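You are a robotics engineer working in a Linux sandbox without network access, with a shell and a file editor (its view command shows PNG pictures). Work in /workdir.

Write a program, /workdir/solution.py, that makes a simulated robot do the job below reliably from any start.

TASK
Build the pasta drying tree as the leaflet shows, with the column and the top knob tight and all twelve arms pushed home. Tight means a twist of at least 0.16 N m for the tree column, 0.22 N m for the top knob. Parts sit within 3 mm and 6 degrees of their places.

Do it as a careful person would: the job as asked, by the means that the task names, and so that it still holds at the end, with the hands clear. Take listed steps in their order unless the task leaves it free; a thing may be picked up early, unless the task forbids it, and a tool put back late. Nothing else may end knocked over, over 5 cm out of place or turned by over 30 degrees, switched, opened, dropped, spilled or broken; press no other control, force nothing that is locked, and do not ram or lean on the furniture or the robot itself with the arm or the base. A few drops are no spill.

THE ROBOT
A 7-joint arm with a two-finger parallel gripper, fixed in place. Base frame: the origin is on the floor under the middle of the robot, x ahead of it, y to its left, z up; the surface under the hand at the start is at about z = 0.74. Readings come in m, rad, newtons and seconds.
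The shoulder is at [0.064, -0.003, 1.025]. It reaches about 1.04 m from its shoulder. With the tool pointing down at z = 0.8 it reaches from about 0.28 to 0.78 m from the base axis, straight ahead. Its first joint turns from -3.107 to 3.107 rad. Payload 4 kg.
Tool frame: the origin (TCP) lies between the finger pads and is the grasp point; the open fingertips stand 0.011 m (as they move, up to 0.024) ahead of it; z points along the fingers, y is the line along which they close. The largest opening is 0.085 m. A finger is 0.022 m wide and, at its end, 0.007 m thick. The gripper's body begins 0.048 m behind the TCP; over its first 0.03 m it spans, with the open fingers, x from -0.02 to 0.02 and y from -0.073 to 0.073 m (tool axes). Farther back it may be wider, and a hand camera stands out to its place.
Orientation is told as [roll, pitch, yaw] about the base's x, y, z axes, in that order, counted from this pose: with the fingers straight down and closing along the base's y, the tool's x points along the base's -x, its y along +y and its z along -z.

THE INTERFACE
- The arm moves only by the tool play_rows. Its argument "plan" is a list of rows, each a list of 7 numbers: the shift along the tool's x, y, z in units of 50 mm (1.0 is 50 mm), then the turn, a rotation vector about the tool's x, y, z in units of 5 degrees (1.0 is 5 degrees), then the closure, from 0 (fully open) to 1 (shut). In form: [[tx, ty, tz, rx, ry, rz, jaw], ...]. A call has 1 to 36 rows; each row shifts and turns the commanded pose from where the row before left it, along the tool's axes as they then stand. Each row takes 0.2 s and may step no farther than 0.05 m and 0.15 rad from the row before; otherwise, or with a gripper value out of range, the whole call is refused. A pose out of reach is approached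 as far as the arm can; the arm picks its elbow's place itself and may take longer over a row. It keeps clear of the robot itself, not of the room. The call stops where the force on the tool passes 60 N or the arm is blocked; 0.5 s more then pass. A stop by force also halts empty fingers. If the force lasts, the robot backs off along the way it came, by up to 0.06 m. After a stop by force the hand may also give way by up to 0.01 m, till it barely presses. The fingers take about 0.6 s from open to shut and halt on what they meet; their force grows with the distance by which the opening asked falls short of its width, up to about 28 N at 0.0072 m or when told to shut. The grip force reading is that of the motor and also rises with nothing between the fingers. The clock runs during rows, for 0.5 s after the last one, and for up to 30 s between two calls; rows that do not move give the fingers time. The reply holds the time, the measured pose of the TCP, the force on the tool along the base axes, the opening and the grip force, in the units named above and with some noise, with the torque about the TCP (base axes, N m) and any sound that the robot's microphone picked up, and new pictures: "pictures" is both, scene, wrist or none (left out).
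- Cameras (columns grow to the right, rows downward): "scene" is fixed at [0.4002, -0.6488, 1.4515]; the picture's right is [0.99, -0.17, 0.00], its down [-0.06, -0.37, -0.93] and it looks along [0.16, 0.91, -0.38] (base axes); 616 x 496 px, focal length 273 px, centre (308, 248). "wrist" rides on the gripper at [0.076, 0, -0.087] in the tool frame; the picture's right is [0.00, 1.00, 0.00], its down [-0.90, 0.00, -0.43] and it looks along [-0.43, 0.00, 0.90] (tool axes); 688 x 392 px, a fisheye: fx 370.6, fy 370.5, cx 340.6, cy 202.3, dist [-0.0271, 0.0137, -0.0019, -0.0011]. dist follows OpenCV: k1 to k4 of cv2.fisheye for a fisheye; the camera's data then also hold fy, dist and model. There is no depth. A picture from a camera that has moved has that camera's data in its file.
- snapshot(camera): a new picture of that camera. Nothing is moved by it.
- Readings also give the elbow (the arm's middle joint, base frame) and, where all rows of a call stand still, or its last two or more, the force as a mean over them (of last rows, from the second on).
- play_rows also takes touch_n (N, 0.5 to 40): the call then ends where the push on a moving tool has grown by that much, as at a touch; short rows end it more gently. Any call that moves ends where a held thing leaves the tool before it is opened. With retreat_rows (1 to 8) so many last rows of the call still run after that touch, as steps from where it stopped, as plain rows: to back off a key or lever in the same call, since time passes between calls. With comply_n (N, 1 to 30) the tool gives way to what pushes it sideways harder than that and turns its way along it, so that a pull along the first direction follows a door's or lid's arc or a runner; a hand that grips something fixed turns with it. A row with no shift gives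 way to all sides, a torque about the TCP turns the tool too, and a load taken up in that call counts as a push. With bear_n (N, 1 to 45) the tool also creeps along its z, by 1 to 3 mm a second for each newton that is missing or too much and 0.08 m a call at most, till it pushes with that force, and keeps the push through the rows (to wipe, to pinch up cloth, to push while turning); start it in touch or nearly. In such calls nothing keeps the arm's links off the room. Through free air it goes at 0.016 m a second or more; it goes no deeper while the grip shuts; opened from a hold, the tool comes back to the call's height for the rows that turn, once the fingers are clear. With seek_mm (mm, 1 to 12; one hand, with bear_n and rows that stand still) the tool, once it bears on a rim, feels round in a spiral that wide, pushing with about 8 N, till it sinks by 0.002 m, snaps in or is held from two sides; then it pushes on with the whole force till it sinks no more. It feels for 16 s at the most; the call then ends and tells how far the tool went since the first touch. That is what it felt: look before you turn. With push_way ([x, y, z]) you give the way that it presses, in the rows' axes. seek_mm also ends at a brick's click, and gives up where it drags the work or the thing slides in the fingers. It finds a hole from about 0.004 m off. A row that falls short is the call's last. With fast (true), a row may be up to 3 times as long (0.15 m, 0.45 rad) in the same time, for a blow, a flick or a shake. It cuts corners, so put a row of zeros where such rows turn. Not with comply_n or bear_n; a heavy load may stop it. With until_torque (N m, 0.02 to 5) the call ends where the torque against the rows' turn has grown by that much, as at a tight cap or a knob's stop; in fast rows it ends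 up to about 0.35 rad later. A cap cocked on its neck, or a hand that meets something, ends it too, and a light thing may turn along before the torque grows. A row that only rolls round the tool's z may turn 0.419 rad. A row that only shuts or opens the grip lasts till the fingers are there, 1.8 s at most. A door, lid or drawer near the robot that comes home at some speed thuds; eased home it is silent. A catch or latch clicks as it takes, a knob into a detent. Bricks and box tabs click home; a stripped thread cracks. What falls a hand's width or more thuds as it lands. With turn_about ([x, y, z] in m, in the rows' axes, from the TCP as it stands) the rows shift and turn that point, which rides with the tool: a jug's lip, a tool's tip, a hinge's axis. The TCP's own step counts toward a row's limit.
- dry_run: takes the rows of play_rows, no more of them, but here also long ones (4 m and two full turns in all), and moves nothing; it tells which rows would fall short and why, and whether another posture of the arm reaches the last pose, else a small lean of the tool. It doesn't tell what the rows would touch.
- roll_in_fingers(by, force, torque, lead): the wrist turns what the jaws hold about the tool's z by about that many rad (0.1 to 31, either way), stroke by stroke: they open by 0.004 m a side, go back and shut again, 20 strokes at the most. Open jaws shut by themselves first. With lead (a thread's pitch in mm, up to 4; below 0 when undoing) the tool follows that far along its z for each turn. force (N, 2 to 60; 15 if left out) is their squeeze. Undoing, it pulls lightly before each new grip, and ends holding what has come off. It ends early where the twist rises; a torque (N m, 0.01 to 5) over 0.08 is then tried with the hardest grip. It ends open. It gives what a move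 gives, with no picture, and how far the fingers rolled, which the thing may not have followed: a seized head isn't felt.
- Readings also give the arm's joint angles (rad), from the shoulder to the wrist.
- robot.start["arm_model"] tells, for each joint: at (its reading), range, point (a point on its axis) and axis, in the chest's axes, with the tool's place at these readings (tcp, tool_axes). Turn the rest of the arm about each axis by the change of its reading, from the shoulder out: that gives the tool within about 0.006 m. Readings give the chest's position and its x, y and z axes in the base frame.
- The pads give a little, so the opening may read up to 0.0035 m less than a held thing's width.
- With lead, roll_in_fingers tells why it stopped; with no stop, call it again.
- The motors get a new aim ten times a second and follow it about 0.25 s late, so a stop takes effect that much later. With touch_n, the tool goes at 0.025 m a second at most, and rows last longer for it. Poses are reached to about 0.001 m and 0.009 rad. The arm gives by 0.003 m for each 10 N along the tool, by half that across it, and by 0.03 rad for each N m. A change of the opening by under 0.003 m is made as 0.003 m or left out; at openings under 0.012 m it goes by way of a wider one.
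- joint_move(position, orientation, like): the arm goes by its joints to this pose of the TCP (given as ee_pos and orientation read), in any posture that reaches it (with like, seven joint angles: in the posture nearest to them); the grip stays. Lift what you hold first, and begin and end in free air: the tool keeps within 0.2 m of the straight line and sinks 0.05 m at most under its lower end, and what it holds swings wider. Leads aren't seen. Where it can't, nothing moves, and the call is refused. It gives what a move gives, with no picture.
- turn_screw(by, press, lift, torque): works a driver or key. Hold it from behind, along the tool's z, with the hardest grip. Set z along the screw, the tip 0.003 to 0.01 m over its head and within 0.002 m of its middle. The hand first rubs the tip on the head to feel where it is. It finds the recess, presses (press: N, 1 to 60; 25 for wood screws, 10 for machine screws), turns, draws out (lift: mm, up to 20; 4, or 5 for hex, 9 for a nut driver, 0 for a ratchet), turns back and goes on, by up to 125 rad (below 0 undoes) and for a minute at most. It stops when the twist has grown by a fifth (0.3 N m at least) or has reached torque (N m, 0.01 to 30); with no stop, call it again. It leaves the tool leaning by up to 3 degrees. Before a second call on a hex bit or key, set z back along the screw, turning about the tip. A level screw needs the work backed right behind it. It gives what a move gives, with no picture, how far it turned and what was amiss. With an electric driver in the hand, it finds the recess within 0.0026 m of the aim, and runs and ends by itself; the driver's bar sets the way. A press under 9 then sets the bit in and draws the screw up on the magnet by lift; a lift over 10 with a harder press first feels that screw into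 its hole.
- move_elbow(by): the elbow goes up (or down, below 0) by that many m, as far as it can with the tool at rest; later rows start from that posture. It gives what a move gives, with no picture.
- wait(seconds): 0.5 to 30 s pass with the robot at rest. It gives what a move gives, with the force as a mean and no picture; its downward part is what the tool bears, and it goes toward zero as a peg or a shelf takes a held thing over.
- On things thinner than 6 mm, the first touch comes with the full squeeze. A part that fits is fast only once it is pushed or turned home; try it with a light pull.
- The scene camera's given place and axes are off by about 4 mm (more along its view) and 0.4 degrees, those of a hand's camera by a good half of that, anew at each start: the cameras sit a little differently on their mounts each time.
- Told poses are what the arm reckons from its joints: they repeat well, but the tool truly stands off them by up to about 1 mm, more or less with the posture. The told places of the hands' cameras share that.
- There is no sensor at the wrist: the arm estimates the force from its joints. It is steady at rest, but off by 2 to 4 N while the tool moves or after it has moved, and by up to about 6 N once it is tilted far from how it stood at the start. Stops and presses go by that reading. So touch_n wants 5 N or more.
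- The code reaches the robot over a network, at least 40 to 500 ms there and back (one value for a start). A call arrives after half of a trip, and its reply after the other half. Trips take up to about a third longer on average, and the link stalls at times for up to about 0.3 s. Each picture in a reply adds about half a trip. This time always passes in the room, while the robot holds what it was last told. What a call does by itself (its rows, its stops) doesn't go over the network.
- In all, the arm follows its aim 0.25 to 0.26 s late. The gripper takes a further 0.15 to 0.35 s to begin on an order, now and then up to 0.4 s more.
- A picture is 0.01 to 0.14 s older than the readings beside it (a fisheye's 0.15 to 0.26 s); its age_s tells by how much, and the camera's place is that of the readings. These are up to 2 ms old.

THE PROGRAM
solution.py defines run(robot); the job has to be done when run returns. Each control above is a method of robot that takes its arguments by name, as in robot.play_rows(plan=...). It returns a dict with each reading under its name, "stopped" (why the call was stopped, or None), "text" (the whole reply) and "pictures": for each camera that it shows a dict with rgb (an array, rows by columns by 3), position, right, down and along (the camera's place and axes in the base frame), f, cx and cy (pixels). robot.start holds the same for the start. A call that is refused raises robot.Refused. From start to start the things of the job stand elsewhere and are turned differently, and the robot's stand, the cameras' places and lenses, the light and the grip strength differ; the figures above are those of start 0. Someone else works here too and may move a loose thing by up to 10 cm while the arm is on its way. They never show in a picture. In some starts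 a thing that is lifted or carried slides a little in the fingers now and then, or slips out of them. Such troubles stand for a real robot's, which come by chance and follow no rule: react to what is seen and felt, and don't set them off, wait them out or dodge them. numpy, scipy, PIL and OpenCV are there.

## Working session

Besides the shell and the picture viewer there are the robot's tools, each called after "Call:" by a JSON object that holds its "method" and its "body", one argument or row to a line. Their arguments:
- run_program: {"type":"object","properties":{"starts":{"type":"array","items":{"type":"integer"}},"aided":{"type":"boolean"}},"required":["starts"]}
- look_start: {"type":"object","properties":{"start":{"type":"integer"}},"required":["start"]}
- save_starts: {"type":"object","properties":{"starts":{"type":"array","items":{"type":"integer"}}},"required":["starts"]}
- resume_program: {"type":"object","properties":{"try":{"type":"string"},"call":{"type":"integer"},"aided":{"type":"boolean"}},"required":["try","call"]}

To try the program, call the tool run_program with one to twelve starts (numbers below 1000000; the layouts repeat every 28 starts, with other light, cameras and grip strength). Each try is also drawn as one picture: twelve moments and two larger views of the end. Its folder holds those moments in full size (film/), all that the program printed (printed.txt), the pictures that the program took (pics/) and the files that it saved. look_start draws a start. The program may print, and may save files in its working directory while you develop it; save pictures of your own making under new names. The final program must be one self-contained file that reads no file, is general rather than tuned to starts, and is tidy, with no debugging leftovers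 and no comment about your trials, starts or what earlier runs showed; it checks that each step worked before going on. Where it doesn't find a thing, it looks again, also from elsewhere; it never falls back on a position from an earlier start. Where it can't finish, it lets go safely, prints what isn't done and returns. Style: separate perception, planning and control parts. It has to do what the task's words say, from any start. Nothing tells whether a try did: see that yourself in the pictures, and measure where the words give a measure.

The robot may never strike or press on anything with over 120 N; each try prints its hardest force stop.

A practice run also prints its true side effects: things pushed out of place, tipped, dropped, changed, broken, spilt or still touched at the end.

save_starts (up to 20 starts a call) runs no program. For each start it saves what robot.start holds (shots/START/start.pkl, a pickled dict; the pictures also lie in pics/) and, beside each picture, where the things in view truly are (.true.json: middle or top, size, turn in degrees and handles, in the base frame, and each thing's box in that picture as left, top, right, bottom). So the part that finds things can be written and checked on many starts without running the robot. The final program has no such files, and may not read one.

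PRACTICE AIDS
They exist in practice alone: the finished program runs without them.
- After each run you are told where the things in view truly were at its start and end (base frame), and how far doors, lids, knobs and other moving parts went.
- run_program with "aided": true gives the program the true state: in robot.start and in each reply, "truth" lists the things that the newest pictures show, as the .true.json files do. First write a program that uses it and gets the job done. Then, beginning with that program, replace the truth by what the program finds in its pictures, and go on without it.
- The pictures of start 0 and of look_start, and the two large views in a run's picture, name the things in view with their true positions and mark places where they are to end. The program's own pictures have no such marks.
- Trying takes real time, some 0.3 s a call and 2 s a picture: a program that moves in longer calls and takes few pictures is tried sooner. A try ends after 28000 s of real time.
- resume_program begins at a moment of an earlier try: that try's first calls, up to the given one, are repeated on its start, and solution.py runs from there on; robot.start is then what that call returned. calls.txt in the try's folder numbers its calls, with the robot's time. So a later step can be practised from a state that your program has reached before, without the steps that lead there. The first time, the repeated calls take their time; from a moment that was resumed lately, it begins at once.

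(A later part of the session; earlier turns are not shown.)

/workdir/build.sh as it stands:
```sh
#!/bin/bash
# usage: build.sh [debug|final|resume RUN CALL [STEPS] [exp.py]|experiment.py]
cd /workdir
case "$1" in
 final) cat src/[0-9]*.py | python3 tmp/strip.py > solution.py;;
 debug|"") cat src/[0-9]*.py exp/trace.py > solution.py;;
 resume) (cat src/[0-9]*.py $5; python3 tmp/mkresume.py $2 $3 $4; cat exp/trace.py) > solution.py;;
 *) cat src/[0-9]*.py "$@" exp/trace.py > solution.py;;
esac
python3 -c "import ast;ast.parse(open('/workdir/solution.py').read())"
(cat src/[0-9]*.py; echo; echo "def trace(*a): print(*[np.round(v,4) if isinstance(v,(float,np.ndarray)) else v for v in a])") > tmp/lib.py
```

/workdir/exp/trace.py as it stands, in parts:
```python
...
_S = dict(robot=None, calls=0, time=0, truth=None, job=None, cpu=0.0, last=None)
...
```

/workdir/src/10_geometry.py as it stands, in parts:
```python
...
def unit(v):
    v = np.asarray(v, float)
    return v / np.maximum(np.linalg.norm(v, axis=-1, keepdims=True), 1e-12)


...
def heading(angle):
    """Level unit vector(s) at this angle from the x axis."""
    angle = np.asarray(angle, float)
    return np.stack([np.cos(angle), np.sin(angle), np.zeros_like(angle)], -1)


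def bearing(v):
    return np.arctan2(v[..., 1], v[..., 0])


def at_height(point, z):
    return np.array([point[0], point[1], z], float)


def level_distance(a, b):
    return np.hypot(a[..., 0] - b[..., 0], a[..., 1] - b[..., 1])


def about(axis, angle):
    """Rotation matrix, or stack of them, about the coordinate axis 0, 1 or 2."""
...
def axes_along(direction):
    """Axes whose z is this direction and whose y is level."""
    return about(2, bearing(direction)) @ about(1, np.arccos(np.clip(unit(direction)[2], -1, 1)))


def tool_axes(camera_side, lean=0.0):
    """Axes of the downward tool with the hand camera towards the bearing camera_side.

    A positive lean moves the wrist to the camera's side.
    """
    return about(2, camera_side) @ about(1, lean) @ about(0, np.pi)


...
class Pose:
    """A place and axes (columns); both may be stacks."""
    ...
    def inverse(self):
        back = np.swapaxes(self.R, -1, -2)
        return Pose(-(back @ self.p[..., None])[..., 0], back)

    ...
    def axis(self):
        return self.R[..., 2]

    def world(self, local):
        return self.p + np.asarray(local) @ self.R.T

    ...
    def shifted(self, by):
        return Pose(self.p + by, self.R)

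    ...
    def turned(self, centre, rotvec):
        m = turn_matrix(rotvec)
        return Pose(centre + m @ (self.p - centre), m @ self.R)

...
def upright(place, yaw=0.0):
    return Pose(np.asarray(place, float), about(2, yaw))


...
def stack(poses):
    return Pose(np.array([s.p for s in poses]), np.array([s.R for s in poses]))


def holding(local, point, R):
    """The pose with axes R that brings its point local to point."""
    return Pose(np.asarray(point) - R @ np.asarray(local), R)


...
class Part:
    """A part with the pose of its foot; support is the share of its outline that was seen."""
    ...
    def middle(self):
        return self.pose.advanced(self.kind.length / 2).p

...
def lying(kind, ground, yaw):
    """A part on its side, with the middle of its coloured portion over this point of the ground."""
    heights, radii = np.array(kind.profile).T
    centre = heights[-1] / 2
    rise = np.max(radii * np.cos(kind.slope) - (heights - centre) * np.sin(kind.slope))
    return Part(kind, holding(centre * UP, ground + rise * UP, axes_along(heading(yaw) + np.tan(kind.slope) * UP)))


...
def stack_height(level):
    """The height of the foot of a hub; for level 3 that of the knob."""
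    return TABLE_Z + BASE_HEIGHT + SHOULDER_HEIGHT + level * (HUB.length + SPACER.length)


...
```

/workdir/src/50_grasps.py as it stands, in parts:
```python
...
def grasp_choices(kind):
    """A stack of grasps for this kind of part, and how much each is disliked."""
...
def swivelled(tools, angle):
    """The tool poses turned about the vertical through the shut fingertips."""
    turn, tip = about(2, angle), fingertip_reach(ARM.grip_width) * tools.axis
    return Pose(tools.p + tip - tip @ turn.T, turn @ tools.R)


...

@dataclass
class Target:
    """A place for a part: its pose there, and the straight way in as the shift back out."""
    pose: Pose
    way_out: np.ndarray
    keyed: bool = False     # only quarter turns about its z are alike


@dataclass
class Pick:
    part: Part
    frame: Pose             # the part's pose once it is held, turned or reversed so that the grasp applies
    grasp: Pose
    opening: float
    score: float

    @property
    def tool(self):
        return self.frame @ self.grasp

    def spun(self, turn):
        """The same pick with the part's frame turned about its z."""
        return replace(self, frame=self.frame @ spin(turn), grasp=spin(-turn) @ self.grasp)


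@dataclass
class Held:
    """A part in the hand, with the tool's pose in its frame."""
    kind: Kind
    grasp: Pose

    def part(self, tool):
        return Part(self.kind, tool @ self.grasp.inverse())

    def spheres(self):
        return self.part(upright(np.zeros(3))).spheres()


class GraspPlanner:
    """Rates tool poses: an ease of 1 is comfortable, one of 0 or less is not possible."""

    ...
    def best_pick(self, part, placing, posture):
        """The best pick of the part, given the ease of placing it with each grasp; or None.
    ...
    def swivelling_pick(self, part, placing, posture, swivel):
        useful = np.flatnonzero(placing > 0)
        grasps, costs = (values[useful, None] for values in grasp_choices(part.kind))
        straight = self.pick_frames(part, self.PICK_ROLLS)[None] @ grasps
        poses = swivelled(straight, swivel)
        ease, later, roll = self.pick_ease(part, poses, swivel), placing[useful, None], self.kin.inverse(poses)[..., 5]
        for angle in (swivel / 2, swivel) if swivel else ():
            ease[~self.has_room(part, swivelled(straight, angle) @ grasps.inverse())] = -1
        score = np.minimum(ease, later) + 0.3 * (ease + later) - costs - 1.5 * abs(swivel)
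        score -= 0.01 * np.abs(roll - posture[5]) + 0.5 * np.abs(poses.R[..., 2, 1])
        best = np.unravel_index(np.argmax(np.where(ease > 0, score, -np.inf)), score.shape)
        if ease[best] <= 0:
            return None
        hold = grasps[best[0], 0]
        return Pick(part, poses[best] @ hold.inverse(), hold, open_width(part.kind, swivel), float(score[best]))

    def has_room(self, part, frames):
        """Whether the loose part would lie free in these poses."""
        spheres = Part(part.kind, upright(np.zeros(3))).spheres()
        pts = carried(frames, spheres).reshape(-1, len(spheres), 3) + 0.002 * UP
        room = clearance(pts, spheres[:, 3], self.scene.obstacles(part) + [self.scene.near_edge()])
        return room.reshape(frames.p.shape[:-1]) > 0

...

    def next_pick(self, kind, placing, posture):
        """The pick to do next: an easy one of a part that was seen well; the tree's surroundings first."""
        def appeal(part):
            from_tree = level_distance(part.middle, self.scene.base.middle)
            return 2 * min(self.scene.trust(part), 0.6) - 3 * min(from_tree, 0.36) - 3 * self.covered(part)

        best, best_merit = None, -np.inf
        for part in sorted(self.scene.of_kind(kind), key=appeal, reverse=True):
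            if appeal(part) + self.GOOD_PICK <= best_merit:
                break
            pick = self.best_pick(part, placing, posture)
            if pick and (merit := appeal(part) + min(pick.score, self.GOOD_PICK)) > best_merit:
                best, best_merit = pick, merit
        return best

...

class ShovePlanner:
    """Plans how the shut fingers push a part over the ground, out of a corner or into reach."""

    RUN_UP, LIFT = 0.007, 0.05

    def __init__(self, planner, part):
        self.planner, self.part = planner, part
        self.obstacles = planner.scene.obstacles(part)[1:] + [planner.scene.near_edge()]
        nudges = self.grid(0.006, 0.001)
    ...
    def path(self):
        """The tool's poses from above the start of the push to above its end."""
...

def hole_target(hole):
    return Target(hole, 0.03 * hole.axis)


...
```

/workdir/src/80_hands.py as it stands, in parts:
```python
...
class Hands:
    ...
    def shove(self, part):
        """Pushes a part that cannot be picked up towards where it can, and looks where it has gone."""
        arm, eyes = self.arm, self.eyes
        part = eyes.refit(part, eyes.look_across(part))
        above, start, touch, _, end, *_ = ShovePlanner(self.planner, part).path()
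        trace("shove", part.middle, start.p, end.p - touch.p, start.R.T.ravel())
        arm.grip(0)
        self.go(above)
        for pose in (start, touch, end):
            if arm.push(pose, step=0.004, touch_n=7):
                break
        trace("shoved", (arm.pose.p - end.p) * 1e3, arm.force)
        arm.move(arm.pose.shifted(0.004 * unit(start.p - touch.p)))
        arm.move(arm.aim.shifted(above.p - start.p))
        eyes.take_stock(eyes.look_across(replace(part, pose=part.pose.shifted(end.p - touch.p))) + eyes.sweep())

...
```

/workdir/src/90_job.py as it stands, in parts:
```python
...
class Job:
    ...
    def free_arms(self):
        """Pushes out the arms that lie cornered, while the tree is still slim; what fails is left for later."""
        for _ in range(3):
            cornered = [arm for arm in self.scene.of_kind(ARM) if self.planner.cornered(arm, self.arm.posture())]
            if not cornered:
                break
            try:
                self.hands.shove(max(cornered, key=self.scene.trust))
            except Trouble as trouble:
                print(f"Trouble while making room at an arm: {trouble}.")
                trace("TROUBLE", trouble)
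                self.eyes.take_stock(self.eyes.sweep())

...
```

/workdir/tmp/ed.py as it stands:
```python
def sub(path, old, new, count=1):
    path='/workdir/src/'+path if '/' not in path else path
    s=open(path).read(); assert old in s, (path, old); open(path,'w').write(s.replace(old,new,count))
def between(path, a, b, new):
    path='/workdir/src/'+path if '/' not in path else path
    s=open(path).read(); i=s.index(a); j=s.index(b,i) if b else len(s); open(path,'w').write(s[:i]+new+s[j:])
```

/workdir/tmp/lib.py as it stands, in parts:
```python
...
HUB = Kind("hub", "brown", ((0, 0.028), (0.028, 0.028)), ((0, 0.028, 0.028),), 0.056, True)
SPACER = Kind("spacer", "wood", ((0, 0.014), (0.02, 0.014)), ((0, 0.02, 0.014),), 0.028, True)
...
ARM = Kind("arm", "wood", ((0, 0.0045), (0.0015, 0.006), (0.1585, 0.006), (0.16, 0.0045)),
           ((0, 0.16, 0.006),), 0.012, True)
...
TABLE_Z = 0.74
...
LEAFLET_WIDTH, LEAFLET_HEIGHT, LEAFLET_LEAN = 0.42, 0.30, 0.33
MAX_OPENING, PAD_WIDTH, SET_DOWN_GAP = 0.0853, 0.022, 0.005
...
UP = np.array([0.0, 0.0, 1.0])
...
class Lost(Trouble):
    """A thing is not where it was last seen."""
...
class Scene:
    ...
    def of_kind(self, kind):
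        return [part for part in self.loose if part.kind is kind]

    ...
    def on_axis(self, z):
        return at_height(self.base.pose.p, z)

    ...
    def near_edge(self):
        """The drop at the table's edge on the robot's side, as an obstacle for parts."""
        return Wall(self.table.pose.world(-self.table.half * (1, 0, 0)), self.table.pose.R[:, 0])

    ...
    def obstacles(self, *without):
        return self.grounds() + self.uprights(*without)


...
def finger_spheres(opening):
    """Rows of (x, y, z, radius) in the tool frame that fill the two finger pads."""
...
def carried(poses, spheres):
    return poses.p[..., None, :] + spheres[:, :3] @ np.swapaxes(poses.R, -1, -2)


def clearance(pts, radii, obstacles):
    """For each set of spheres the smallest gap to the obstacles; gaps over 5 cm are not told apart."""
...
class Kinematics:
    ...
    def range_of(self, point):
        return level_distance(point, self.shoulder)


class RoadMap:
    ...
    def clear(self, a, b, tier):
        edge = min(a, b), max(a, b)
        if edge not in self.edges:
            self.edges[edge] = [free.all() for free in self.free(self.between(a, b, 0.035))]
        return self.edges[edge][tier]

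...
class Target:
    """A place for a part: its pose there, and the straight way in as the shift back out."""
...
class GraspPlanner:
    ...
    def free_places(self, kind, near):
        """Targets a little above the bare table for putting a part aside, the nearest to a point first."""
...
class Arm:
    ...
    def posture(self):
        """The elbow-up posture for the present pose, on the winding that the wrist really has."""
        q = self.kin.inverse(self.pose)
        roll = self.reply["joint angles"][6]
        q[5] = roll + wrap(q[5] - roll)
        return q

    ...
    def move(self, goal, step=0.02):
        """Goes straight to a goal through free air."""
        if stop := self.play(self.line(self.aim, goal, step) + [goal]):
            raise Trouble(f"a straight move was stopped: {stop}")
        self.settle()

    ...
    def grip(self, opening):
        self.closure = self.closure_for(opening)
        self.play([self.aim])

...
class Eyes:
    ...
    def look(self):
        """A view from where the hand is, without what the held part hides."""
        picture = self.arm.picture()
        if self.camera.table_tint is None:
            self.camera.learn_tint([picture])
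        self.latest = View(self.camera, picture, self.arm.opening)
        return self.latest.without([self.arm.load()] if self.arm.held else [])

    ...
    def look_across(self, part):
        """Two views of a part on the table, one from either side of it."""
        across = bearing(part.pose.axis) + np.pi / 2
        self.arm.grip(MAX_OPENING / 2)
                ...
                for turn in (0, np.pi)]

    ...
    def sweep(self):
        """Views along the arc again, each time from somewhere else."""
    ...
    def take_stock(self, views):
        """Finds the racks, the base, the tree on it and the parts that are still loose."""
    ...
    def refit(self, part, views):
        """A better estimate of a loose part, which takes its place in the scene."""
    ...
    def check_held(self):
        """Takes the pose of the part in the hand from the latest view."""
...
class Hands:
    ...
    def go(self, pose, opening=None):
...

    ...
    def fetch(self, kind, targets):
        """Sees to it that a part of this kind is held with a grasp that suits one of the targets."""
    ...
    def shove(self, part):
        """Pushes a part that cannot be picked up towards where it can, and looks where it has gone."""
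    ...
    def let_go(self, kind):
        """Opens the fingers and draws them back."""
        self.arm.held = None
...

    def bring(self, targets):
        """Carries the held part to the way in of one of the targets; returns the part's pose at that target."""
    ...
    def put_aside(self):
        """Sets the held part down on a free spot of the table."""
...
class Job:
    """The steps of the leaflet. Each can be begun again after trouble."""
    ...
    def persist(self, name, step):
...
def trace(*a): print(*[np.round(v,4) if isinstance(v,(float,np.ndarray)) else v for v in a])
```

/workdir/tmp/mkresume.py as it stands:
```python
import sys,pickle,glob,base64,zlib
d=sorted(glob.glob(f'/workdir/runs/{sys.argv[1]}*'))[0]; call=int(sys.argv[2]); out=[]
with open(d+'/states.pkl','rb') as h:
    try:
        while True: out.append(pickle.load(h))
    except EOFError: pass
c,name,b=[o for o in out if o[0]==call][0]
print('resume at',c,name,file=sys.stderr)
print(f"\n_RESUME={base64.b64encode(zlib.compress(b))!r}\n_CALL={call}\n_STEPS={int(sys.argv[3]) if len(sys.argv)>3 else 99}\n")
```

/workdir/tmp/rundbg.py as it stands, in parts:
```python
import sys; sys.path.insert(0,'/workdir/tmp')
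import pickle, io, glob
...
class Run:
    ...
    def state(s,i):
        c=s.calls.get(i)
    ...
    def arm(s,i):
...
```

```bash
cd /workdir; cat > tmp/e4.py <<'E'
import sys; sys.path.insert(0,'/workdir/tmp')
from ed import *
f='src/50_grasps.py'
between(f,'class ShovePlanner:','def hole_target','''@dataclass
class Push:
    """The fingertips meet a part at this point, facing this way, and go on by the shift."""
    point: np.ndarray
    way: np.ndarray
    shift: np.ndarray

    @property
    def aside(self):
        return self.shift - (self.shift @ self.way) * self.way

    def outcome(self, part, share=1.0):
        """The part after this share of the push; what goes aside swings it round its far end."""
        lever = 2 * (self.point - part.middle)
        pose = part.pose.turned(self.point - lever, share * np.cross(lever, self.aside) / (lever @ lever))
        return replace(part, pose=pose.shifted(share * (self.shift - self.aside)))


class ShovePlanner:
    """Plans how the shut fingers push a part over the ground, out of a corner or into reach."""

    RUN_UP, LIFT, VEER = 0.007, 0.05, 0.6

    def __init__(self, planner, part):
        self.planner, self.part = planner, part
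        marks = np.arange(-0.006, 0.0061, 0.001)
        nudges = np.array(list(itertools.product(marks, marks, [0.0])))
        room = np.minimum(planner.room(part, stack([part.pose.shifted(nudge) for nudge in nudges])), 0)
        best = np.argmax(room - 0.2 * np.linalg.norm(nudges, axis=1))
        self.nudge, self.least_room = nudges[best], room[best] - 0.001

    def pushes(self):
        part, kind = self.part, self.part.kind
        for eighth in range(0, 8, 1 if part.standing else 2):
            way = heading(bearing(part.pose.R[:, 0 if part.standing else 2]) + eighth * np.pi / 4)
            on_end = not part.standing and eighth % 4 == 0
            point = part.middle - (kind.length / 2 * part.pose.axis * (1 - eighth / 2) if on_end else kind.radius * way)
            for length in (0.03, 0.06, 0.09, 0.12, 0.16, 0.21)[:None if on_end else 3]:
                for veer in (0, -self.VEER, self.VEER) if on_end and length < 0.1 else (0,):
                    yield Push(point, way, length * heading(bearing(way) + veer))

    def passable(self, push):
        """Whether the part gets no deeper into anything; nudge takes it out of what it leans on."""
        poses = stack([push.outcome(self.part, share).pose.shifted(self.nudge) for share in np.linspace(0.1, 1, 10)])
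        return self.planner.room(self.part, poses).min() > self.least_room

    def worth(self, push):
        """How easy the part is to pick up afterwards, less the length and the uncertainty of the push."""
        scene, moved = self.planner.scene, push.outcome(self.part)
        after = replace(scene, loose=[part for part in scene.loose if part is not self.part])
        pick = GraspPlanner(self.planner.kin, after).any_pick(moved)
        gain = min(pick.score, 0.8) if pick else -3 * self.planner.kin.range_of(moved.middle)
        return gain - 2 * np.linalg.norm(push.shift) - 0.5 * (np.linalg.norm(push.aside) > 0.001)

    def touching(self, push):
        """Tool poses in which the shut fingertips touch the part and do not lean over it."""
        part, point, way, poses = self.part, push.point, push.way, []
        fingers, side = finger_spheres(0.0), np.cross(UP, way)
        ground = part.pose.p[2] if part.standing else max(TABLE_Z, point[2] - part.kind.radius)
        for lean, eighth, quarter in itertools.product((0.0, 0.25, 0.5, 0.8, 1.1), range(2, 7), range(4)):
            R = tool_axes(bearing(way) + eighth * np.pi / 4, lean) @ about(2, quarter * np.pi / 2)
            pts = fingers[:, :3] @ R.T
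            tip = pts[pts[:, 2] < pts[:, 2].min() + 0.006]
            place = at_height(point - ((tip @ way).max() + 0.0035) * way, ground + 0.006 - tip[:, 2].min())
            left, right = (tip @ side).max() + 0.001, (tip @ side).min() - 0.001
            poses += [Pose(place - aside * side, R) for aside in ((left + right) / 2, left, right)]
        return stack(poses)

    def plan(self):
        """The best push, and the tool's poses from above its start to above its end."""
        for push in sorted(filter(self.passable, self.pushes()), key=self.worth, reverse=True):
            steps = np.cumsum([self.LIFT * UP - self.RUN_UP * push.way, -self.LIFT * UP, (self.RUN_UP + 0.003) * push.way,
                               *[push.shift / 4] * 4, -0.004 * push.way, self.LIFT * UP], axis=0)
            poses = self.touching(push)
            ease = self.planner.ease([(poses.shifted(self.nudge + step), 0.0) for step in steps], [self.part])
            merit = ease - 0.3 * (1 + poses.axis[:, 2]) - 0.3 * (np.arange(len(ease)) % 3 > 0)
            if ease.max() > 0:
                best = poses[np.argmax(np.where(ease > 0, merit, -np.inf))]
                return push, [best.shifted(step) for step in steps[[0, 1, 2, 6]]]
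        raise Lost(f"the {self.part.kind.name} lies where it can neither be picked up nor pushed away")


''')
sub(f,'''"""The best push, and the tool's poses from above its start to above its end."""''','''"""The best push, and the tool's poses above its start, at its start, at the touch and at its end."""''')
between(f,'    def has_room(self','    def next_pick(self','''    def room(self, part, frames):
        """How much room the loose part would have in these poses."""
        spheres = Part(part.kind, upright(np.zeros(3))).spheres()
        pts = carried(frames, spheres).reshape(-1, len(spheres), 3) + 0.002 * UP
        room = clearance(pts, spheres[:, 3], self.scene.obstacles(part)[1:] + [self.scene.near_edge()])
        return room.reshape(frames.p.shape[:-1])

    def any_pick(self, part):
        """The best pick of the part, whatever is to be done with it; or None."""
        return self.best_pick(part, np.ones(len(grasp_choices(part.kind)[1])), np.zeros(6))

    def cornered(self, part):
        """Whether the part could not be picked up even if all other loose parts were gone."""
        return GraspPlanner(self.kin, replace(self.scene, loose=[])).any_pick(part) is None

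''')
sub(f,'''ease[~self.has_room(part, swivelled(straight, angle) @ grasps.inverse())] = -1''','''ease[self.room(part, swivelled(straight, angle) @ grasps.inverse()) < 0] = -1''')
f='src/90_job.py'
sub(f,'self.planner.cornered(arm, self.arm.posture())','self.planner.cornered(arm)')
f='src/80_hands.py'
sub(f,'''        above, start, touch, _, end, *_ = ShovePlanner(self.planner, part).path()
        trace("shove", part.middle, start.p, end.p - touch.p, start.R.T.ravel())
''','''        push, (above, start, touch, end) = ShovePlanner(self.planner, part).plan()
        trace("shove", part.middle * 1e3, start.p * 1e3, push.shift * 1e3, push.aside * 1e3, start.R.T.ravel())
''')
sub(f,'''        arm.move(arm.pose.shifted(0.004 * unit(start.p - touch.p)))''','''        arm.move(arm.pose.shifted(-0.004 * push.way))''')
sub(f,'''eyes.look_across(replace(part, pose=part.pose.shifted(end.p - touch.p)))''','''eyes.look_across(push.outcome(part))''')
E
python3 tmp/e4.py && ./build.sh && cat > tmp/t_shove.py <<'E'
import sys,time; sys.path.insert(0,'/workdir/tmp')
from dbg import *
from rundbg import Run
lib.trace=lambda *a:None
def show(pl,a):
    t0=time.time(); print('part',a.middle,np.degrees(bearing(a.pose.axis)).round(),'cornered',pl.cornered(a))
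    for k in range(3):
        if not pl.cornered(a): print('  free', pl.any_pick(a) and pl.any_pick(a).score); return
        sp=ShovePlanner(pl,a)
        try: push,p=sp.plan()
        except Lost as e: print('  ',e); return
        print('  nudge',sp.nudge,'start',p[1].p,'shift',push.shift,'aside',push.aside,'axis',p[1].axis.round(2),'x',p[1].R[:,0].round(2),'%.1fs'%(time.time()-t0))
        a.pose=push.outcome(a).pose
sc,kin=scene(5); pl=GraspPlanner(kin,sc); sc.loose=sc.of_kind(ARM)
a=min(sc.loose,key=lambda a:np.linalg.norm(a.middle-(0.539,-0.211,0.753)))
a.pose=holding(ARM.length/2*UP,at_height(a.middle,0.752),axes_along(at_height(a.pose.axis,0))); show(pl,a)
r=Run('042_start4'); st=r.state(643); sc=st['scene']; pl=GraspPlanner(st['kin'],sc); sc.leaflet.pose=sc.leaflet.pose@upright((0.002,0,0))
a=Part(ARM,holding(ARM.length/2*UP,(0.796,-0.198,0.746),axes_along(heading(np.radians(-94))))); sc.loose=[a]; show(pl,a)
for s in range(0,14,2):
    sc,kin=scene(s); pl=GraspPlanner(kin,sc); L=sc.leaflet
    foot=at_height(L.pose.world((0,0,-LEAFLET_HEIGHT/2)),0.746); n=unit(at_height(L.pose.R[:,0],0))
    for off in (0,0.12):
        a=Part(ARM,holding(0.08*UP,foot-0.009*n+off*L.pose.R[:,1],axes_along(L.pose.R[:,1]))); sc.loose=[a]; print(s,'range',kin.range_of(a.middle).round(2),end=' '); show(pl,a)
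E
python3 tmp/t_shove.py
```

```text
part [ 0.5392 -0.2113  0.752 ] 97.0 cornered True
  nudge [0. 0. 0.] start [ 0.5414 -0.3057  0.7727] shift [-0.0105  0.0894  0.    ] aside [0. 0. 0.] axis [-0.  0. -1.] x [-0.99 -0.12  0.  ] 7.7s
  free 1.2110531154987993
part [ 0.796 -0.198  0.746] -94.0 cornered True
  nudge [0. 0. 0.] start [ 0.7906 -0.0953  0.7669] shift [-0.0146 -0.2095  0.    ] aside [0. 0. 0.] axis [ 0.16 -0.19 -0.97] x [-0.75 -0.66 -0.  ] 5.6s
  free -0.38428045951604506
0 range 0.81 part [0.7888 0.3425 0.746 ] 130.0 cornered True
  nudge [0. 0. 0.] start [0.7089 0.4127 0.7659] shift [ 0.0061 -0.0597  0.    ] aside [-0.0259 -0.0219  0.    ] axis [ 0.48 -0.04 -0.88] x [-0.08 -1.   -0.  ] 5.0s
  free 0.8131994618024562
0 range 0.78 part [0.7114 0.4342 0.746 ] 130.0 cornered True
  nudge [0. 0. 0.] start [0.7669 0.3394 0.7629] shift [-0.1356  0.1604  0.    ] aside [0. 0. 0.] axis [ 0.06  0.71 -0.7 ] x [ 1.   -0.08  0.  ] 5.1s
  free 0.833493805925103
2 range 0.74 part [ 0.7057 -0.3561  0.746 ] 88.0 cornered True
  nudge [0. 0. 0.] start [ 0.6892 -0.4497  0.768 ] shift [0.0063 0.2099 0.    ] aside [0. 0. 0.] axis [ 0.25 -0.01 -0.97] x [-0.97  0.03 -0.25] 6.5s
  free 1.2236976362145988
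2 range 0.69 part [ 0.7093 -0.2362  0.746 ] 88.0 cornered True
  nudge [0. 0. 0.] start [ 0.6928 -0.3297  0.768 ] shift [0.0018 0.06   0.    ] aside [0. 0. 0.] axis [ 0.25 -0.01 -0.97] x [-0.97  0.03 -0.25] 5.5s
  free 1.0773405104532483
4 range 0.78 part [ 0.798  -0.2434  0.746 ] 91.0 cornered True
  nudge [0. 0. 0.] start [ 0.7861 -0.342   0.7659] shift [-0.0046  0.2099  0.    ] aside [0. 0. 0.] axis [ 0.48  0.01 -0.88] x [-0.02  1.    0.  ] 5.1s
  free 0.9233372827230895
4 range 0.75 part [ 0.7953 -0.1235  0.746 ] 91.0 cornered True
  nudge [0. 0. 0.] start [ 0.779  -0.2321  0.7629] shift [-0.0013  0.06    0.    ] aside [ 0. -0.  0.] axis [ 0.5   0.52 -0.7 ] x [ 0.72 -0.69  0.  ] 4.7s
  free 0.7833703534772901
6 range 0.66 part [ 0.6945 -0.1915  0.746 ] 90.0 cornered True
  nudge [0. 0. 0.] start [ 0.6755 -0.2997  0.7629] shift [0.0005 0.21   0.    ] aside [ 0. -0.  0.] axis [ 0.51  0.51 -0.7 ] x [-0.71  0.71  0.  ] 9.5s
  free 1.225833841590677
6 range 0.64 part [ 0.6948 -0.0715  0.746 ] 90.0 cornered True
  nudge [0. 0. 0.] start [ 0.6758 -0.1797  0.7629] shift [0.0001 0.06   0.    ] aside [0. 0. 0.] axis [ 0.51  0.51 -0.7 ] x [-0.71  0.71  0.  ] 8.4s
  free 1.0790821364456673
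8 range 0.75 part [ 0.6759 -0.4303  0.746 ] 99.0 cornered True
  nudge [0. 0. 0.] start [ 0.6776 -0.5295  0.7659] shift [-0.0332  0.2074  0.    ] aside [0. 0. 0.] axis [ 0.47  0.08 -0.88] x [ 0.16 -0.99 -0.  ] 4.9s
  free 1.2217202731926868
8 range 0.67 part [ 0.6569 -0.3118  0.746 ] 99.0 cornered True
  nudge [0. 0. 0.] start [ 0.6583 -0.4068  0.768 ] shift [-0.0095  0.0592  0.    ] aside [0. 0. 0.] axis [ 0.24  0.04 -0.97] x [-0.96 -0.15 -0.25] 4.5s
  free 1.0767267225424704
10 range 0.66 part [ 0.6662 -0.249   0.746 ] 82.0 cornered True
  nudge [0. 0. 0.] start [ 0.6384 -0.3497  0.766 ] shift [0.0282 0.2081 0.    ] aside [-0. -0.  0.] axis [ 0.57  0.43 -0.7 ] x [0.55 0.42 0.72] 6.2s
  free 1.2261059587941314
10 range 0.64 part [ 0.6823 -0.1301  0.746 ] 82.0 cornered True
  nudge [0. 0. 0.] start [ 0.6545 -0.2308  0.766 ] shift [0.008  0.0595 0.    ] aside [ 0. -0.  0.] axis [ 0.57  0.43 -0.7 ] x [0.55 0.42 0.72] 5.6s
  free 1.0792566380442
12 range 0.72 part [0.7018 0.322  0.746 ] 132.0 cornered True
  nudge [0. 0. 0.] start [0.7608 0.2358 0.766 ] shift [-0.1408  0.1558  0.    ] aside [0. 0. 0.] axis [ 0.04  0.72 -0.7 ] x [0.04 0.7  0.72] 5.1s
  free 1.1951742870221105
12 range 0.7 part [0.6213 0.411  0.746 ] 132.0 cornered True
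  nudge [0. 0. 0.] start [0.68   0.3181 0.7629] shift [-0.0402  0.0445  0.    ] aside [0. 0. 0.] axis [ 0.04  0.72 -0.7 ] x [ 1.   -0.05  0.  ] 4.7s
  free 0.817027573640114
```

```bash
cd /workdir; cat > exp/x_corner.py <<'E'


def _truth(self, label, point, name, r=0.2):
    t = self.arm.robot.snapshot(camera='scene').get('truth', []) + self.arm.robot.snapshot(camera='wrist').get('truth', [])
    trace("TRUTH", label, sorted({(tuple(x['centre']), x['yaw'], x.get('tilt')) for x in t if name in x['name'] and level_distance(np.array(x['centre']), point) < r}))

def _corner(self, off, veer):
    h, arm, pl, sc = self.hands, self.arm, self.planner, self.scene
    L = sc.leaflet; n = unit(at_height(L.pose.R[:, 0], 0)); side = L.pose.R[:, 1]
    foot = at_height(L.pose.world((0, 0, -LEAFLET_HEIGHT / 2)), TABLE_Z + ARM.radius + SET_DOWN_GAP)
    spot = foot - 0.065 * n + off * side
    places = [Target(holding(0.08 * UP, spot, axes_along(s * side)), 0.06 * UP) for s in (1, -1)]
    h.fetch(ARM, places)
    fp = pl.free_places; pl.free_places = lambda kind, near: places
    h.put_aside(); del pl.free_places
    part = sc.loose[-1]
    part = self.eyes.refit(part, self.eyes.look_across(part))
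    sp = ShovePlanner(pl, part); gap = (foot - part.middle) @ n - 0.009
    sp.pushes = lambda: [Push(part.middle - 0.006 * n, n, gap * n)]; sp.passable = lambda p: True
    push, (above, start, touch, end) = sp.plan()
    arm.grip(0); h.go(above)
    for pose in (start, touch, end): arm.push(pose, step=0.002, touch_n=7)
    arm.move(arm.pose.shifted(-0.004 * n)); arm.move(arm.aim.shifted(0.05 * UP))
    self.eyes.take_stock(self.eyes.sweep())
    _truth(self, 'cornered', foot, 'drying', 0.25)
    worth = ShovePlanner.worth
    if veer: ShovePlanner.worth = lambda s, p: worth(s, p) + 1.0 * (np.linalg.norm(p.aside) > 0.001)
    for _ in range(4):
        c = [a for a in sc.of_kind(ARM) if pl.cornered(a)]
        trace('cornered', [a.middle.round(3) for a in c])
        if not c: break
        h.shove(min(c, key=lambda a: level_distance(a.middle, foot)))
        _truth(self, 'after', foot, 'drying', 0.35)
    ShovePlanner.worth = worth
    def dist(a): return abs((a.middle - foot) @ n) + 0.1 * level_distance(a.middle, foot)
    a = min(sc.of_kind(ARM), key=dist)
    for p in sc.of_kind(ARM):
        if p is not a: sc.misses += [p.middle] * 6
    h.fetch(ARM, pl.free_places(ARM, sc.base.middle)); self.eyes.look(); self.eyes.check_held()
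    sc.misses.clear()

def _lay(self, kind):
    h, arm, pl, sc = self.hands, self.arm, self.planner, self.scene
    spots = pl.free_places(kind, sc.of_kind(kind)[0].middle)[:4]
    places = [Target(lying(kind, at_height(t.pose.p, TABLE_Z + 0.002), y).pose, 0.06 * UP) for t in spots for y in np.arange(8) * np.pi / 4]
    pl.PLACE_ROLLS = (0,)
    h.fetch(kind, places)
    frame = h.bring(places); del pl.PLACE_ROLLS
    arm.move(frame @ arm.held.grasp, step=0.005)
    h.let_go(kind)
    self.eyes.take_stock(self.eyes.sweep())
    _truth(self, 'laid', frame.p, kind.name)
    strays = [p for p in sc.of_kind(kind) if not p.standing]
    if strays:
        for p in sc.of_kind(kind):
            if p is not strays[0]: sc.misses += [p.middle] * 6
        h.fetch(kind, [Target(upright(sc.on_axis(stack_height(1))), 0.12 * UP, kind is HUB)])
        self.eyes.look(); self.eyes.check_held()
        h.put_aside()
        sc.misses.clear()
        _truth(self, 'stood', arm.pose.p, kind.name)

def _steps(self):
    yield "survey", self.eyes.survey
    yield "corner", functools.partial(_corner, self, 0.03, False)
    yield "corner veer", functools.partial(_corner, self, 0.0, True)
    for kind in (SPACER, HUB):
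        yield "lay " + kind.name, functools.partial(_lay, self, kind)
Job.steps = _steps
Job.ATTEMPTS = 2
Job.work = lambda self: [self.persist(*s) for s in self.left]
E
./build.sh exp/x_corner.py
```

```text
(no output)
```

Call:
{"method": "run_program", "body": {
  "starts": [6,8],
  "aided": true
}}

```text
start 6: the program crashed; ended at 224 s after 78 calls; force stops 0; side effects: none; picture: runs/045_start6/film.png
truly, at the start (base frame, m): marble base middle [0.455, 0.07, 0.759], turned -90.0 degrees; arm hub middle [0.399, 0.406, 0.754], turned 54.0 degrees; tree spacer middle [0.338, -0.124, 0.75], turned 9.0 degrees; drying arm middle [0.507, 0.571, 0.749], turned 109.0 degrees; drying arm middle [0.259, 0.445, 0.746], turned 106.0 degrees; drying arm middle [0.631, 0.117, 0.746], turned -150.0 degrees; drying arm middle [0.63, 0.4, 0.755], turned 14.0 degrees; arm hub middle [0.386, 0.612, 0.754], turned -162.0 degrees; tree spacer middle [0.307, -0.072, 0.75], turned 170.0 degrees; drying arm middle [0.666, 0.237, 0.746], turned -16.0 degrees; drying arm middle [0.498, 0.233, 0.75], turned 42.0 degrees; drying arm middle [0.613, -0.353, 0.756], turned 179.0 degrees; drying arm middle [0.399, -0.174, 0.755], turned 175.0 degrees; arm hub middle [0.256, 0.211, 0.754], turned -85.0 degrees; tree spacer middle [0.316, -0.006, 0.75], turned -33.0 degrees; drying arm middle [0.647, -0.077, 0.746], turned -81.0 degrees
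truly, at the end (base frame, m): marble base middle [0.455, 0.07, 0.759], turned -90.0 degrees; arm hub middle [0.399, 0.406, 0.754], turned 54.0 degrees; tree spacer middle [0.338, -0.124, 0.75], turned 9.0 degrees; drying arm middle [0.507, 0.571, 0.749], turned 109.0 degrees; drying arm middle [0.259, 0.445, 0.746], turned 106.0 degrees; drying arm middle [0.631, 0.117, 0.746], turned -150.0 degrees; drying arm middle [0.63, 0.4, 0.755], turned 14.0 degrees; arm hub middle [0.386, 0.612, 0.754], turned -162.0 degrees; tree spacer middle [0.307, -0.072, 0.75], turned 170.0 degrees; drying arm middle [0.666, 0.237, 0.746], turned -16.0 degrees; drying arm middle [0.667, -0.165, 0.746], turned -79.0 degrees; drying arm middle [0.613, -0.353, 0.756], turned 179.0 degrees; drying arm middle [0.399, -0.174, 0.755], turned 175.0 degrees; arm hub middle [0.256, 0.211, 0.754], turned -85.0 degrees; tree spacer middle [0.316, -0.006, 0.75], turned -33.0 degrees; drying arm middle [0.661, -0.074, 0.746], turned -77.0 degrees
Not done: survey; corner; corner veer; lay spacer; lay hub.
Traceback (most recent call last):
  File "solution.py", line 2789, in run
    _run(_Spy(robot))
    ~~~~^^^^^^^^^^^^^
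  File "solution.py", line 2659, in run
    job.work()
    ~~~~~~~~^^
  File "solution.py", line 2733, in <lambda>
    Job.work = lambda self: [self.persist(*s) for s in self.left]
                             ~~~~~~~~~~~~^^^^
  File "solution.py", line 2533, in persist
    step()
    ~~~~^^
  File "solution.py", line 2687, in _corner
    _truth(self, 'cornered', foot, 'drying', 0.25)
    ~~~~~~^^^^^^^^^^^^^^^^^^^^^^^^^^^^^^^^^^^^^^^^
  File "solution.py", line 2666, in _truth
    t = self.arm.robot.snapshot(camera='scene').get('truth', []) + self.arm.robot.snapshot(camera='wrist').get('truth', [])
        ~~~~~~~~~~~~~~~~~~~~~~~^^^^^^^^^^^^^^^^
  File "solution.py", line 2763, in call
    r = getattr(s.r, n)(**k); _S['calls'] += 1; _S['time'] = r['time']
                                                             ~^^^^^^^^
KeyError: 'time'

start 8: the program crashed; ended at 208 s after 82 calls; force stops 0; side effects: none; picture: runs/045_start8/film.png
truly, at the start (base frame, m): marble base middle [0.465, -0.126, 0.759], turned 15.0 degrees; arm hub middle [0.401, 0.072, 0.754], turned -91.0 degrees; tree spacer middle [0.358, -0.408, 0.75], turned 129.0 degrees; drying arm middle [0.419, 0.328, 0.746], turned -118.0 degrees; drying arm middle [0.436, 0.429, 0.746], turned -1.0 degrees; drying arm middle [0.633, 0.136, 0.746], turned -94.0 degrees; drying arm middle [0.515, 0.213, 0.762], turned 0.0 degrees; arm hub middle [0.316, 0.255, 0.754], turned -56.0 degrees; tree spacer middle [0.358, -0.471, 0.75], turned 42.0 degrees; drying arm middle [0.673, -0.05, 0.746], turned 126.0 degrees; drying arm middle [0.515, 0.128, 0.762], turned 0.0 degrees; drying arm middle [0.509, -0.334, 0.762], turned -4.0 degrees; drying arm middle [0.506, -0.377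, 0.762], turned -4.0 degrees; arm hub middle [0.348, 0.169, 0.754], turned 95.0 degrees; tree spacer middle [0.323, -0.101, 0.75], turned 68.0 degrees; drying arm middle [0.503, -0.421, 0.762], turned -4.0 degrees
truly, at the end (base frame, m): marble base middle [0.465, -0.126, 0.759], turned 15.0 degrees; arm hub middle [0.401, 0.072, 0.754], turned -91.0 degrees; tree spacer middle [0.358, -0.408, 0.75], turned 129.0 degrees; drying arm middle [0.419, 0.328, 0.746], turned -118.0 degrees; drying arm middle [0.436, 0.429, 0.746], turned -1.0 degrees; drying arm middle [0.633, 0.136, 0.746], turned -94.0 degrees; drying arm middle [0.515, 0.213, 0.762], turned 0.0 degrees; arm hub middle [0.316, 0.255, 0.754], turned -56.0 degrees; tree spacer middle [0.358, -0.471, 0.75], turned 42.0 degrees; drying arm middle [0.673, -0.05, 0.746], turned 126.0 degrees; drying arm middle [0.515, 0.128, 0.762], turned 0.0 degrees; drying arm middle [0.678, -0.393, 0.746], turned 98.0 degrees; drying arm middle [0.506, -0.376, 0.762], turned -4.0 degrees; arm hub middle [0.348, 0.169, 0.754], turned 95.0 degrees; tree spacer middle [0.323, -0.101, 0.75], turned 68.0 degrees; drying arm middle [0.503, -0.421, 0.762], turned -4.0 degrees
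Not done: survey; corner; corner veer; lay spacer; lay hub.
Traceback (most recent call last):
  File "solution.py", line 2789, in run
    _run(_Spy(robot))
    ~~~~^^^^^^^^^^^^^
  File "solution.py", line 2659, in run
    job.work()
    ~~~~~~~~^^
  File "solution.py", line 2733, in <lambda>
    Job.work = lambda self: [self.persist(*s) for s in self.left]
                             ~~~~~~~~~~~~^^^^
  File "solution.py", line 2533, in persist
    step()
    ~~~~^^
  File "solution.py", line 2687, in _corner
    _truth(self, 'cornered', foot, 'drying', 0.25)
    ~~~~~~^^^^^^^^^^^^^^^^^^^^^^^^^^^^^^^^^^^^^^^^
  File "solution.py", line 2666, in _truth
    t = self.arm.robot.snapshot(camera='scene').get('truth', []) + self.arm.robot.snapshot(camera='wrist').get('truth', [])
        ~~~~~~~~~~~~~~~~~~~~~~~^^^^^^^^^^^^^^^^
  File "solution.py", line 2763, in call
    r = getattr(s.r, n)(**k); _S['calls'] += 1; _S['time'] = r['time']
                                                             ~^^^^^^^^
KeyError: 'time'
```

```bash
cd /workdir; python3 - <<'E'
import sys; sys.path.insert(0,'/workdir/tmp')
from ed import *
sub('exp/x_corner.py',"t = self.arm.robot.snapshot(camera='scene').get('truth', []) + self.arm.robot.snapshot(camera='wrist').get('truth', [])","t = self.arm.robot.r.snapshot(camera='scene').get('truth', []) + [x for b in _S.get('recent', [])[-9:] for x in b]; _S['calls'] += 1")
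sub('exp/trace.py',"            odd = [","            if r.get('truth'): _S.setdefault('recent', []).append(r['truth'])\n            odd = [")
E
./build.sh exp/x_corner.py; cut -c1-200 runs/045_start6/trace.txt
```

```text
[0 0s c0] STEP survey
[19 38s c1] stock c0.92 h1.00 h1.00 h0.98 s0.93 s0.93 s0.93 k1.00 a0.98 a0.98 a0.98 a0.97 a0.97 a0.94 a0.91 a0.85 a0.83 a0.82 a0.74 a0.70
[30 88s c26] stock c0.87 h1.00 h1.00 h0.97 s0.99 s0.96 s0.95 k1.00 a0.99 a0.99 a0.98 a0.98 a0.97 a0.97 a0.92 a0.89 a0.84 a0.82 a0.74 a0.63
[30 88s c26] STEP corner
[30 88s c26] pick arm 1.39 lean 1.27 [ 22.2   0.  102.2]
[34 118s c48] refit arm 0.75 [-1.8 -0.7 -1.8] [0.4971 0.2312 0.7502]
[34 118s c48]    anew 1.41 26.00 lean 1.27 [ 22.2   0.  102.2]
[49 152s c48] refit arm 1.00 [ 3.1 -2.3  0. ] [ 0.6437 -0.1667  0.746 ]
[75 209s c49] stock c0.91 h1.00 h1.00 h1.00 s0.94 s0.92 s0.91 k1.00 a1.00 a0.99 a0.98 a0.97 a0.96 a0.95 a0.94 a0.90 a0.89 a0.86 a0.75 a0.48
```

Call:
{"method": "run_program", "body": {
  "starts": [8,10],
  "aided": true
}}

```text
start 8: the program ran to its end; ended at 1050 s after 427 calls; force stops 0; side effects: none; picture: runs/046_start8/film.png
truly, at the start (base frame, m): marble base middle [0.465, -0.126, 0.759], turned 15.0 degrees; arm hub middle [0.401, 0.072, 0.754], turned -91.0 degrees; tree spacer middle [0.358, -0.408, 0.75], turned 129.0 degrees; drying arm middle [0.419, 0.328, 0.746], turned -118.0 degrees; drying arm middle [0.436, 0.429, 0.746], turned -1.0 degrees; drying arm middle [0.633, 0.136, 0.746], turned -94.0 degrees; drying arm middle [0.515, 0.213, 0.762], turned 0.0 degrees; arm hub middle [0.316, 0.255, 0.754], turned -56.0 degrees; tree spacer middle [0.358, -0.471, 0.75], turned 42.0 degrees; drying arm middle [0.673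, -0.05, 0.746], turned 126.0 degrees; drying arm middle [0.515, 0.128, 0.762], turned 0.0 degrees; drying arm middle [0.509, -0.334, 0.762], turned -4.0 degrees; drying arm middle [0.506, -0.377, 0.762], turned -4.0 degrees; arm hub middle [0.348, 0.169, 0.754], turned 95.0 degrees; tree spacer middle [0.323, -0.101, 0.75], turned 68.0 degrees; drying arm middle [0.503, -0.421, 0.762], turned -4.0 degrees
truly, at the end (base frame, m): marble base middle [0.465, -0.126, 0.759], turned 15.0 degrees; arm hub middle [0.284, -0.661, 0.754], turned -151.0 degrees; tree spacer middle [0.358, -0.408, 0.75], turned 129.0 degrees; drying arm middle [0.419, 0.328, 0.746], turned -118.0 degrees; drying arm middle [0.436, 0.429, 0.746], turned -1.0 degrees; drying arm middle [0.633, 0.136, 0.746], turned -94.0 degrees; drying arm middle [0.515, 0.213, 0.762], turned 0.0 degrees; arm hub middle [0.316, 0.255, 0.754], turned -56.0 degrees; tree spacer middle [0.358, -0.471, 0.75], turned 42.0 degrees; drying arm middle [0.682, 0.269, 0.746], turned 135.0 degrees; drying arm middle [0.515, 0.128, 0.762], turned 0.0 degrees; drying arm middle [0.669, -0.385, 0.746], turned 96.0 degrees; drying arm middle [0.506, -0.376, 0.762], turned -4.0 degrees; arm hub middle [0.348, 0.169, 0.754], turned 95.0 degrees; tree spacer middle [0.503, 0.534, 0.75], turned 106.0 degrees; drying arm middle [0.503, -0.419, 0.762], turned -4.0 degrees
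Not done: survey; corner; corner veer; lay spacer; lay hub.

start 10: the program ran to its end; ended at 1046 s after 450 calls; force stops 0; side effects: sk spacer1 is still touched; picture: runs/046_start10/film.png
truly, at the start (base frame, m): marble base middle [0.542, 0.094, 0.759], turned 173.0 degrees; arm hub middle [0.355, 0.57, 0.754], turned -58.0 degrees; tree spacer middle [0.342, 0.228, 0.75], turned -140.0 degrees; drying arm middle [0.647, 0.342, 0.746], turned 81.0 degrees; drying arm middle [0.495, 0.456, 0.761], turned 167.0 degrees; drying arm middle [0.616, 0.573, 0.746], turned -34.0 degrees; drying arm middle [0.528, 0.388, 0.762], turned -6.0 degrees; arm hub middle [0.356, 0.453, 0.754], turned -30.0 degrees; tree spacer middle [0.676, 0.067, 0.75], turned -147.0 degrees; drying arm middle [0.523, 0.347, 0.762], turned -6.0 degrees; drying arm middle [0.31, 0.064, 0.746], turned -18.0 degrees; drying arm middle [0.544, -0.414, 0.746], turned -177.0 degrees; drying arm middle [0.522, -0.19, 0.762], turned 3.0 degrees; arm hub middle [0.335, 0.336, 0.754], turned -39.0 degrees; tree spacer middle [0.273, -0.096, 0.75], turned -149.0 degrees; drying arm middle [0.457, -0.071, 0.746], turned 165.0 degrees
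truly, at the end (base frame, m): marble base middle [0.542, 0.094, 0.759], turned 173.0 degrees; arm hub middle [0.355, 0.57, 0.754], turned -58.0 degrees; tree spacer middle [0.342, 0.228, 0.75], turned -140.0 degrees; drying arm middle [0.626, -0.238, 0.746], turned 83.0 degrees; drying arm middle [0.495, 0.456, 0.761], turned 167.0 degrees; drying arm middle [0.616, 0.573, 0.746], turned -34.0 degrees; drying arm middle [0.528, 0.388, 0.762], turned -6.0 degrees; arm hub middle [0.356, 0.453, 0.754], turned -30.0 degrees; tree spacer middle [0.536, 0.128, 1.152], turned -13.0 degrees; drying arm middle [0.523, 0.347, 0.762], turned -6.0 degrees; drying arm middle [0.676, -0.229, 0.746], turned -92.0 degrees; drying arm middle [0.544, -0.414, 0.746], turned -177.0 degrees; drying arm middle [0.522, -0.19, 0.762], turned 3.0 degrees; arm hub middle [0.335, 0.336, 0.754], turned -39.0 degrees; tree spacer middle [0.273, -0.096, 0.75], turned -149.0 degrees; drying arm middle [0.704, -0.123, 0.746], turned 82.0 degrees
Trouble while corner veer: the fingers closed to 0 mm and not on the arm.
Trouble while corner veer: the arm lies where it can neither be picked up nor pushed away.
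Trouble while lay spacer: the spacer cannot be brought to its place as it is held.
Trouble while lay spacer: the spacer cannot be brought to its place as it is held.
Trouble while lay hub: the spacer cannot be brought to its place as it is held.
Trouble while lay hub: the spacer cannot be brought to its place as it is held.
Not done: survey; corner; corner veer; lay spacer; lay hub.
```

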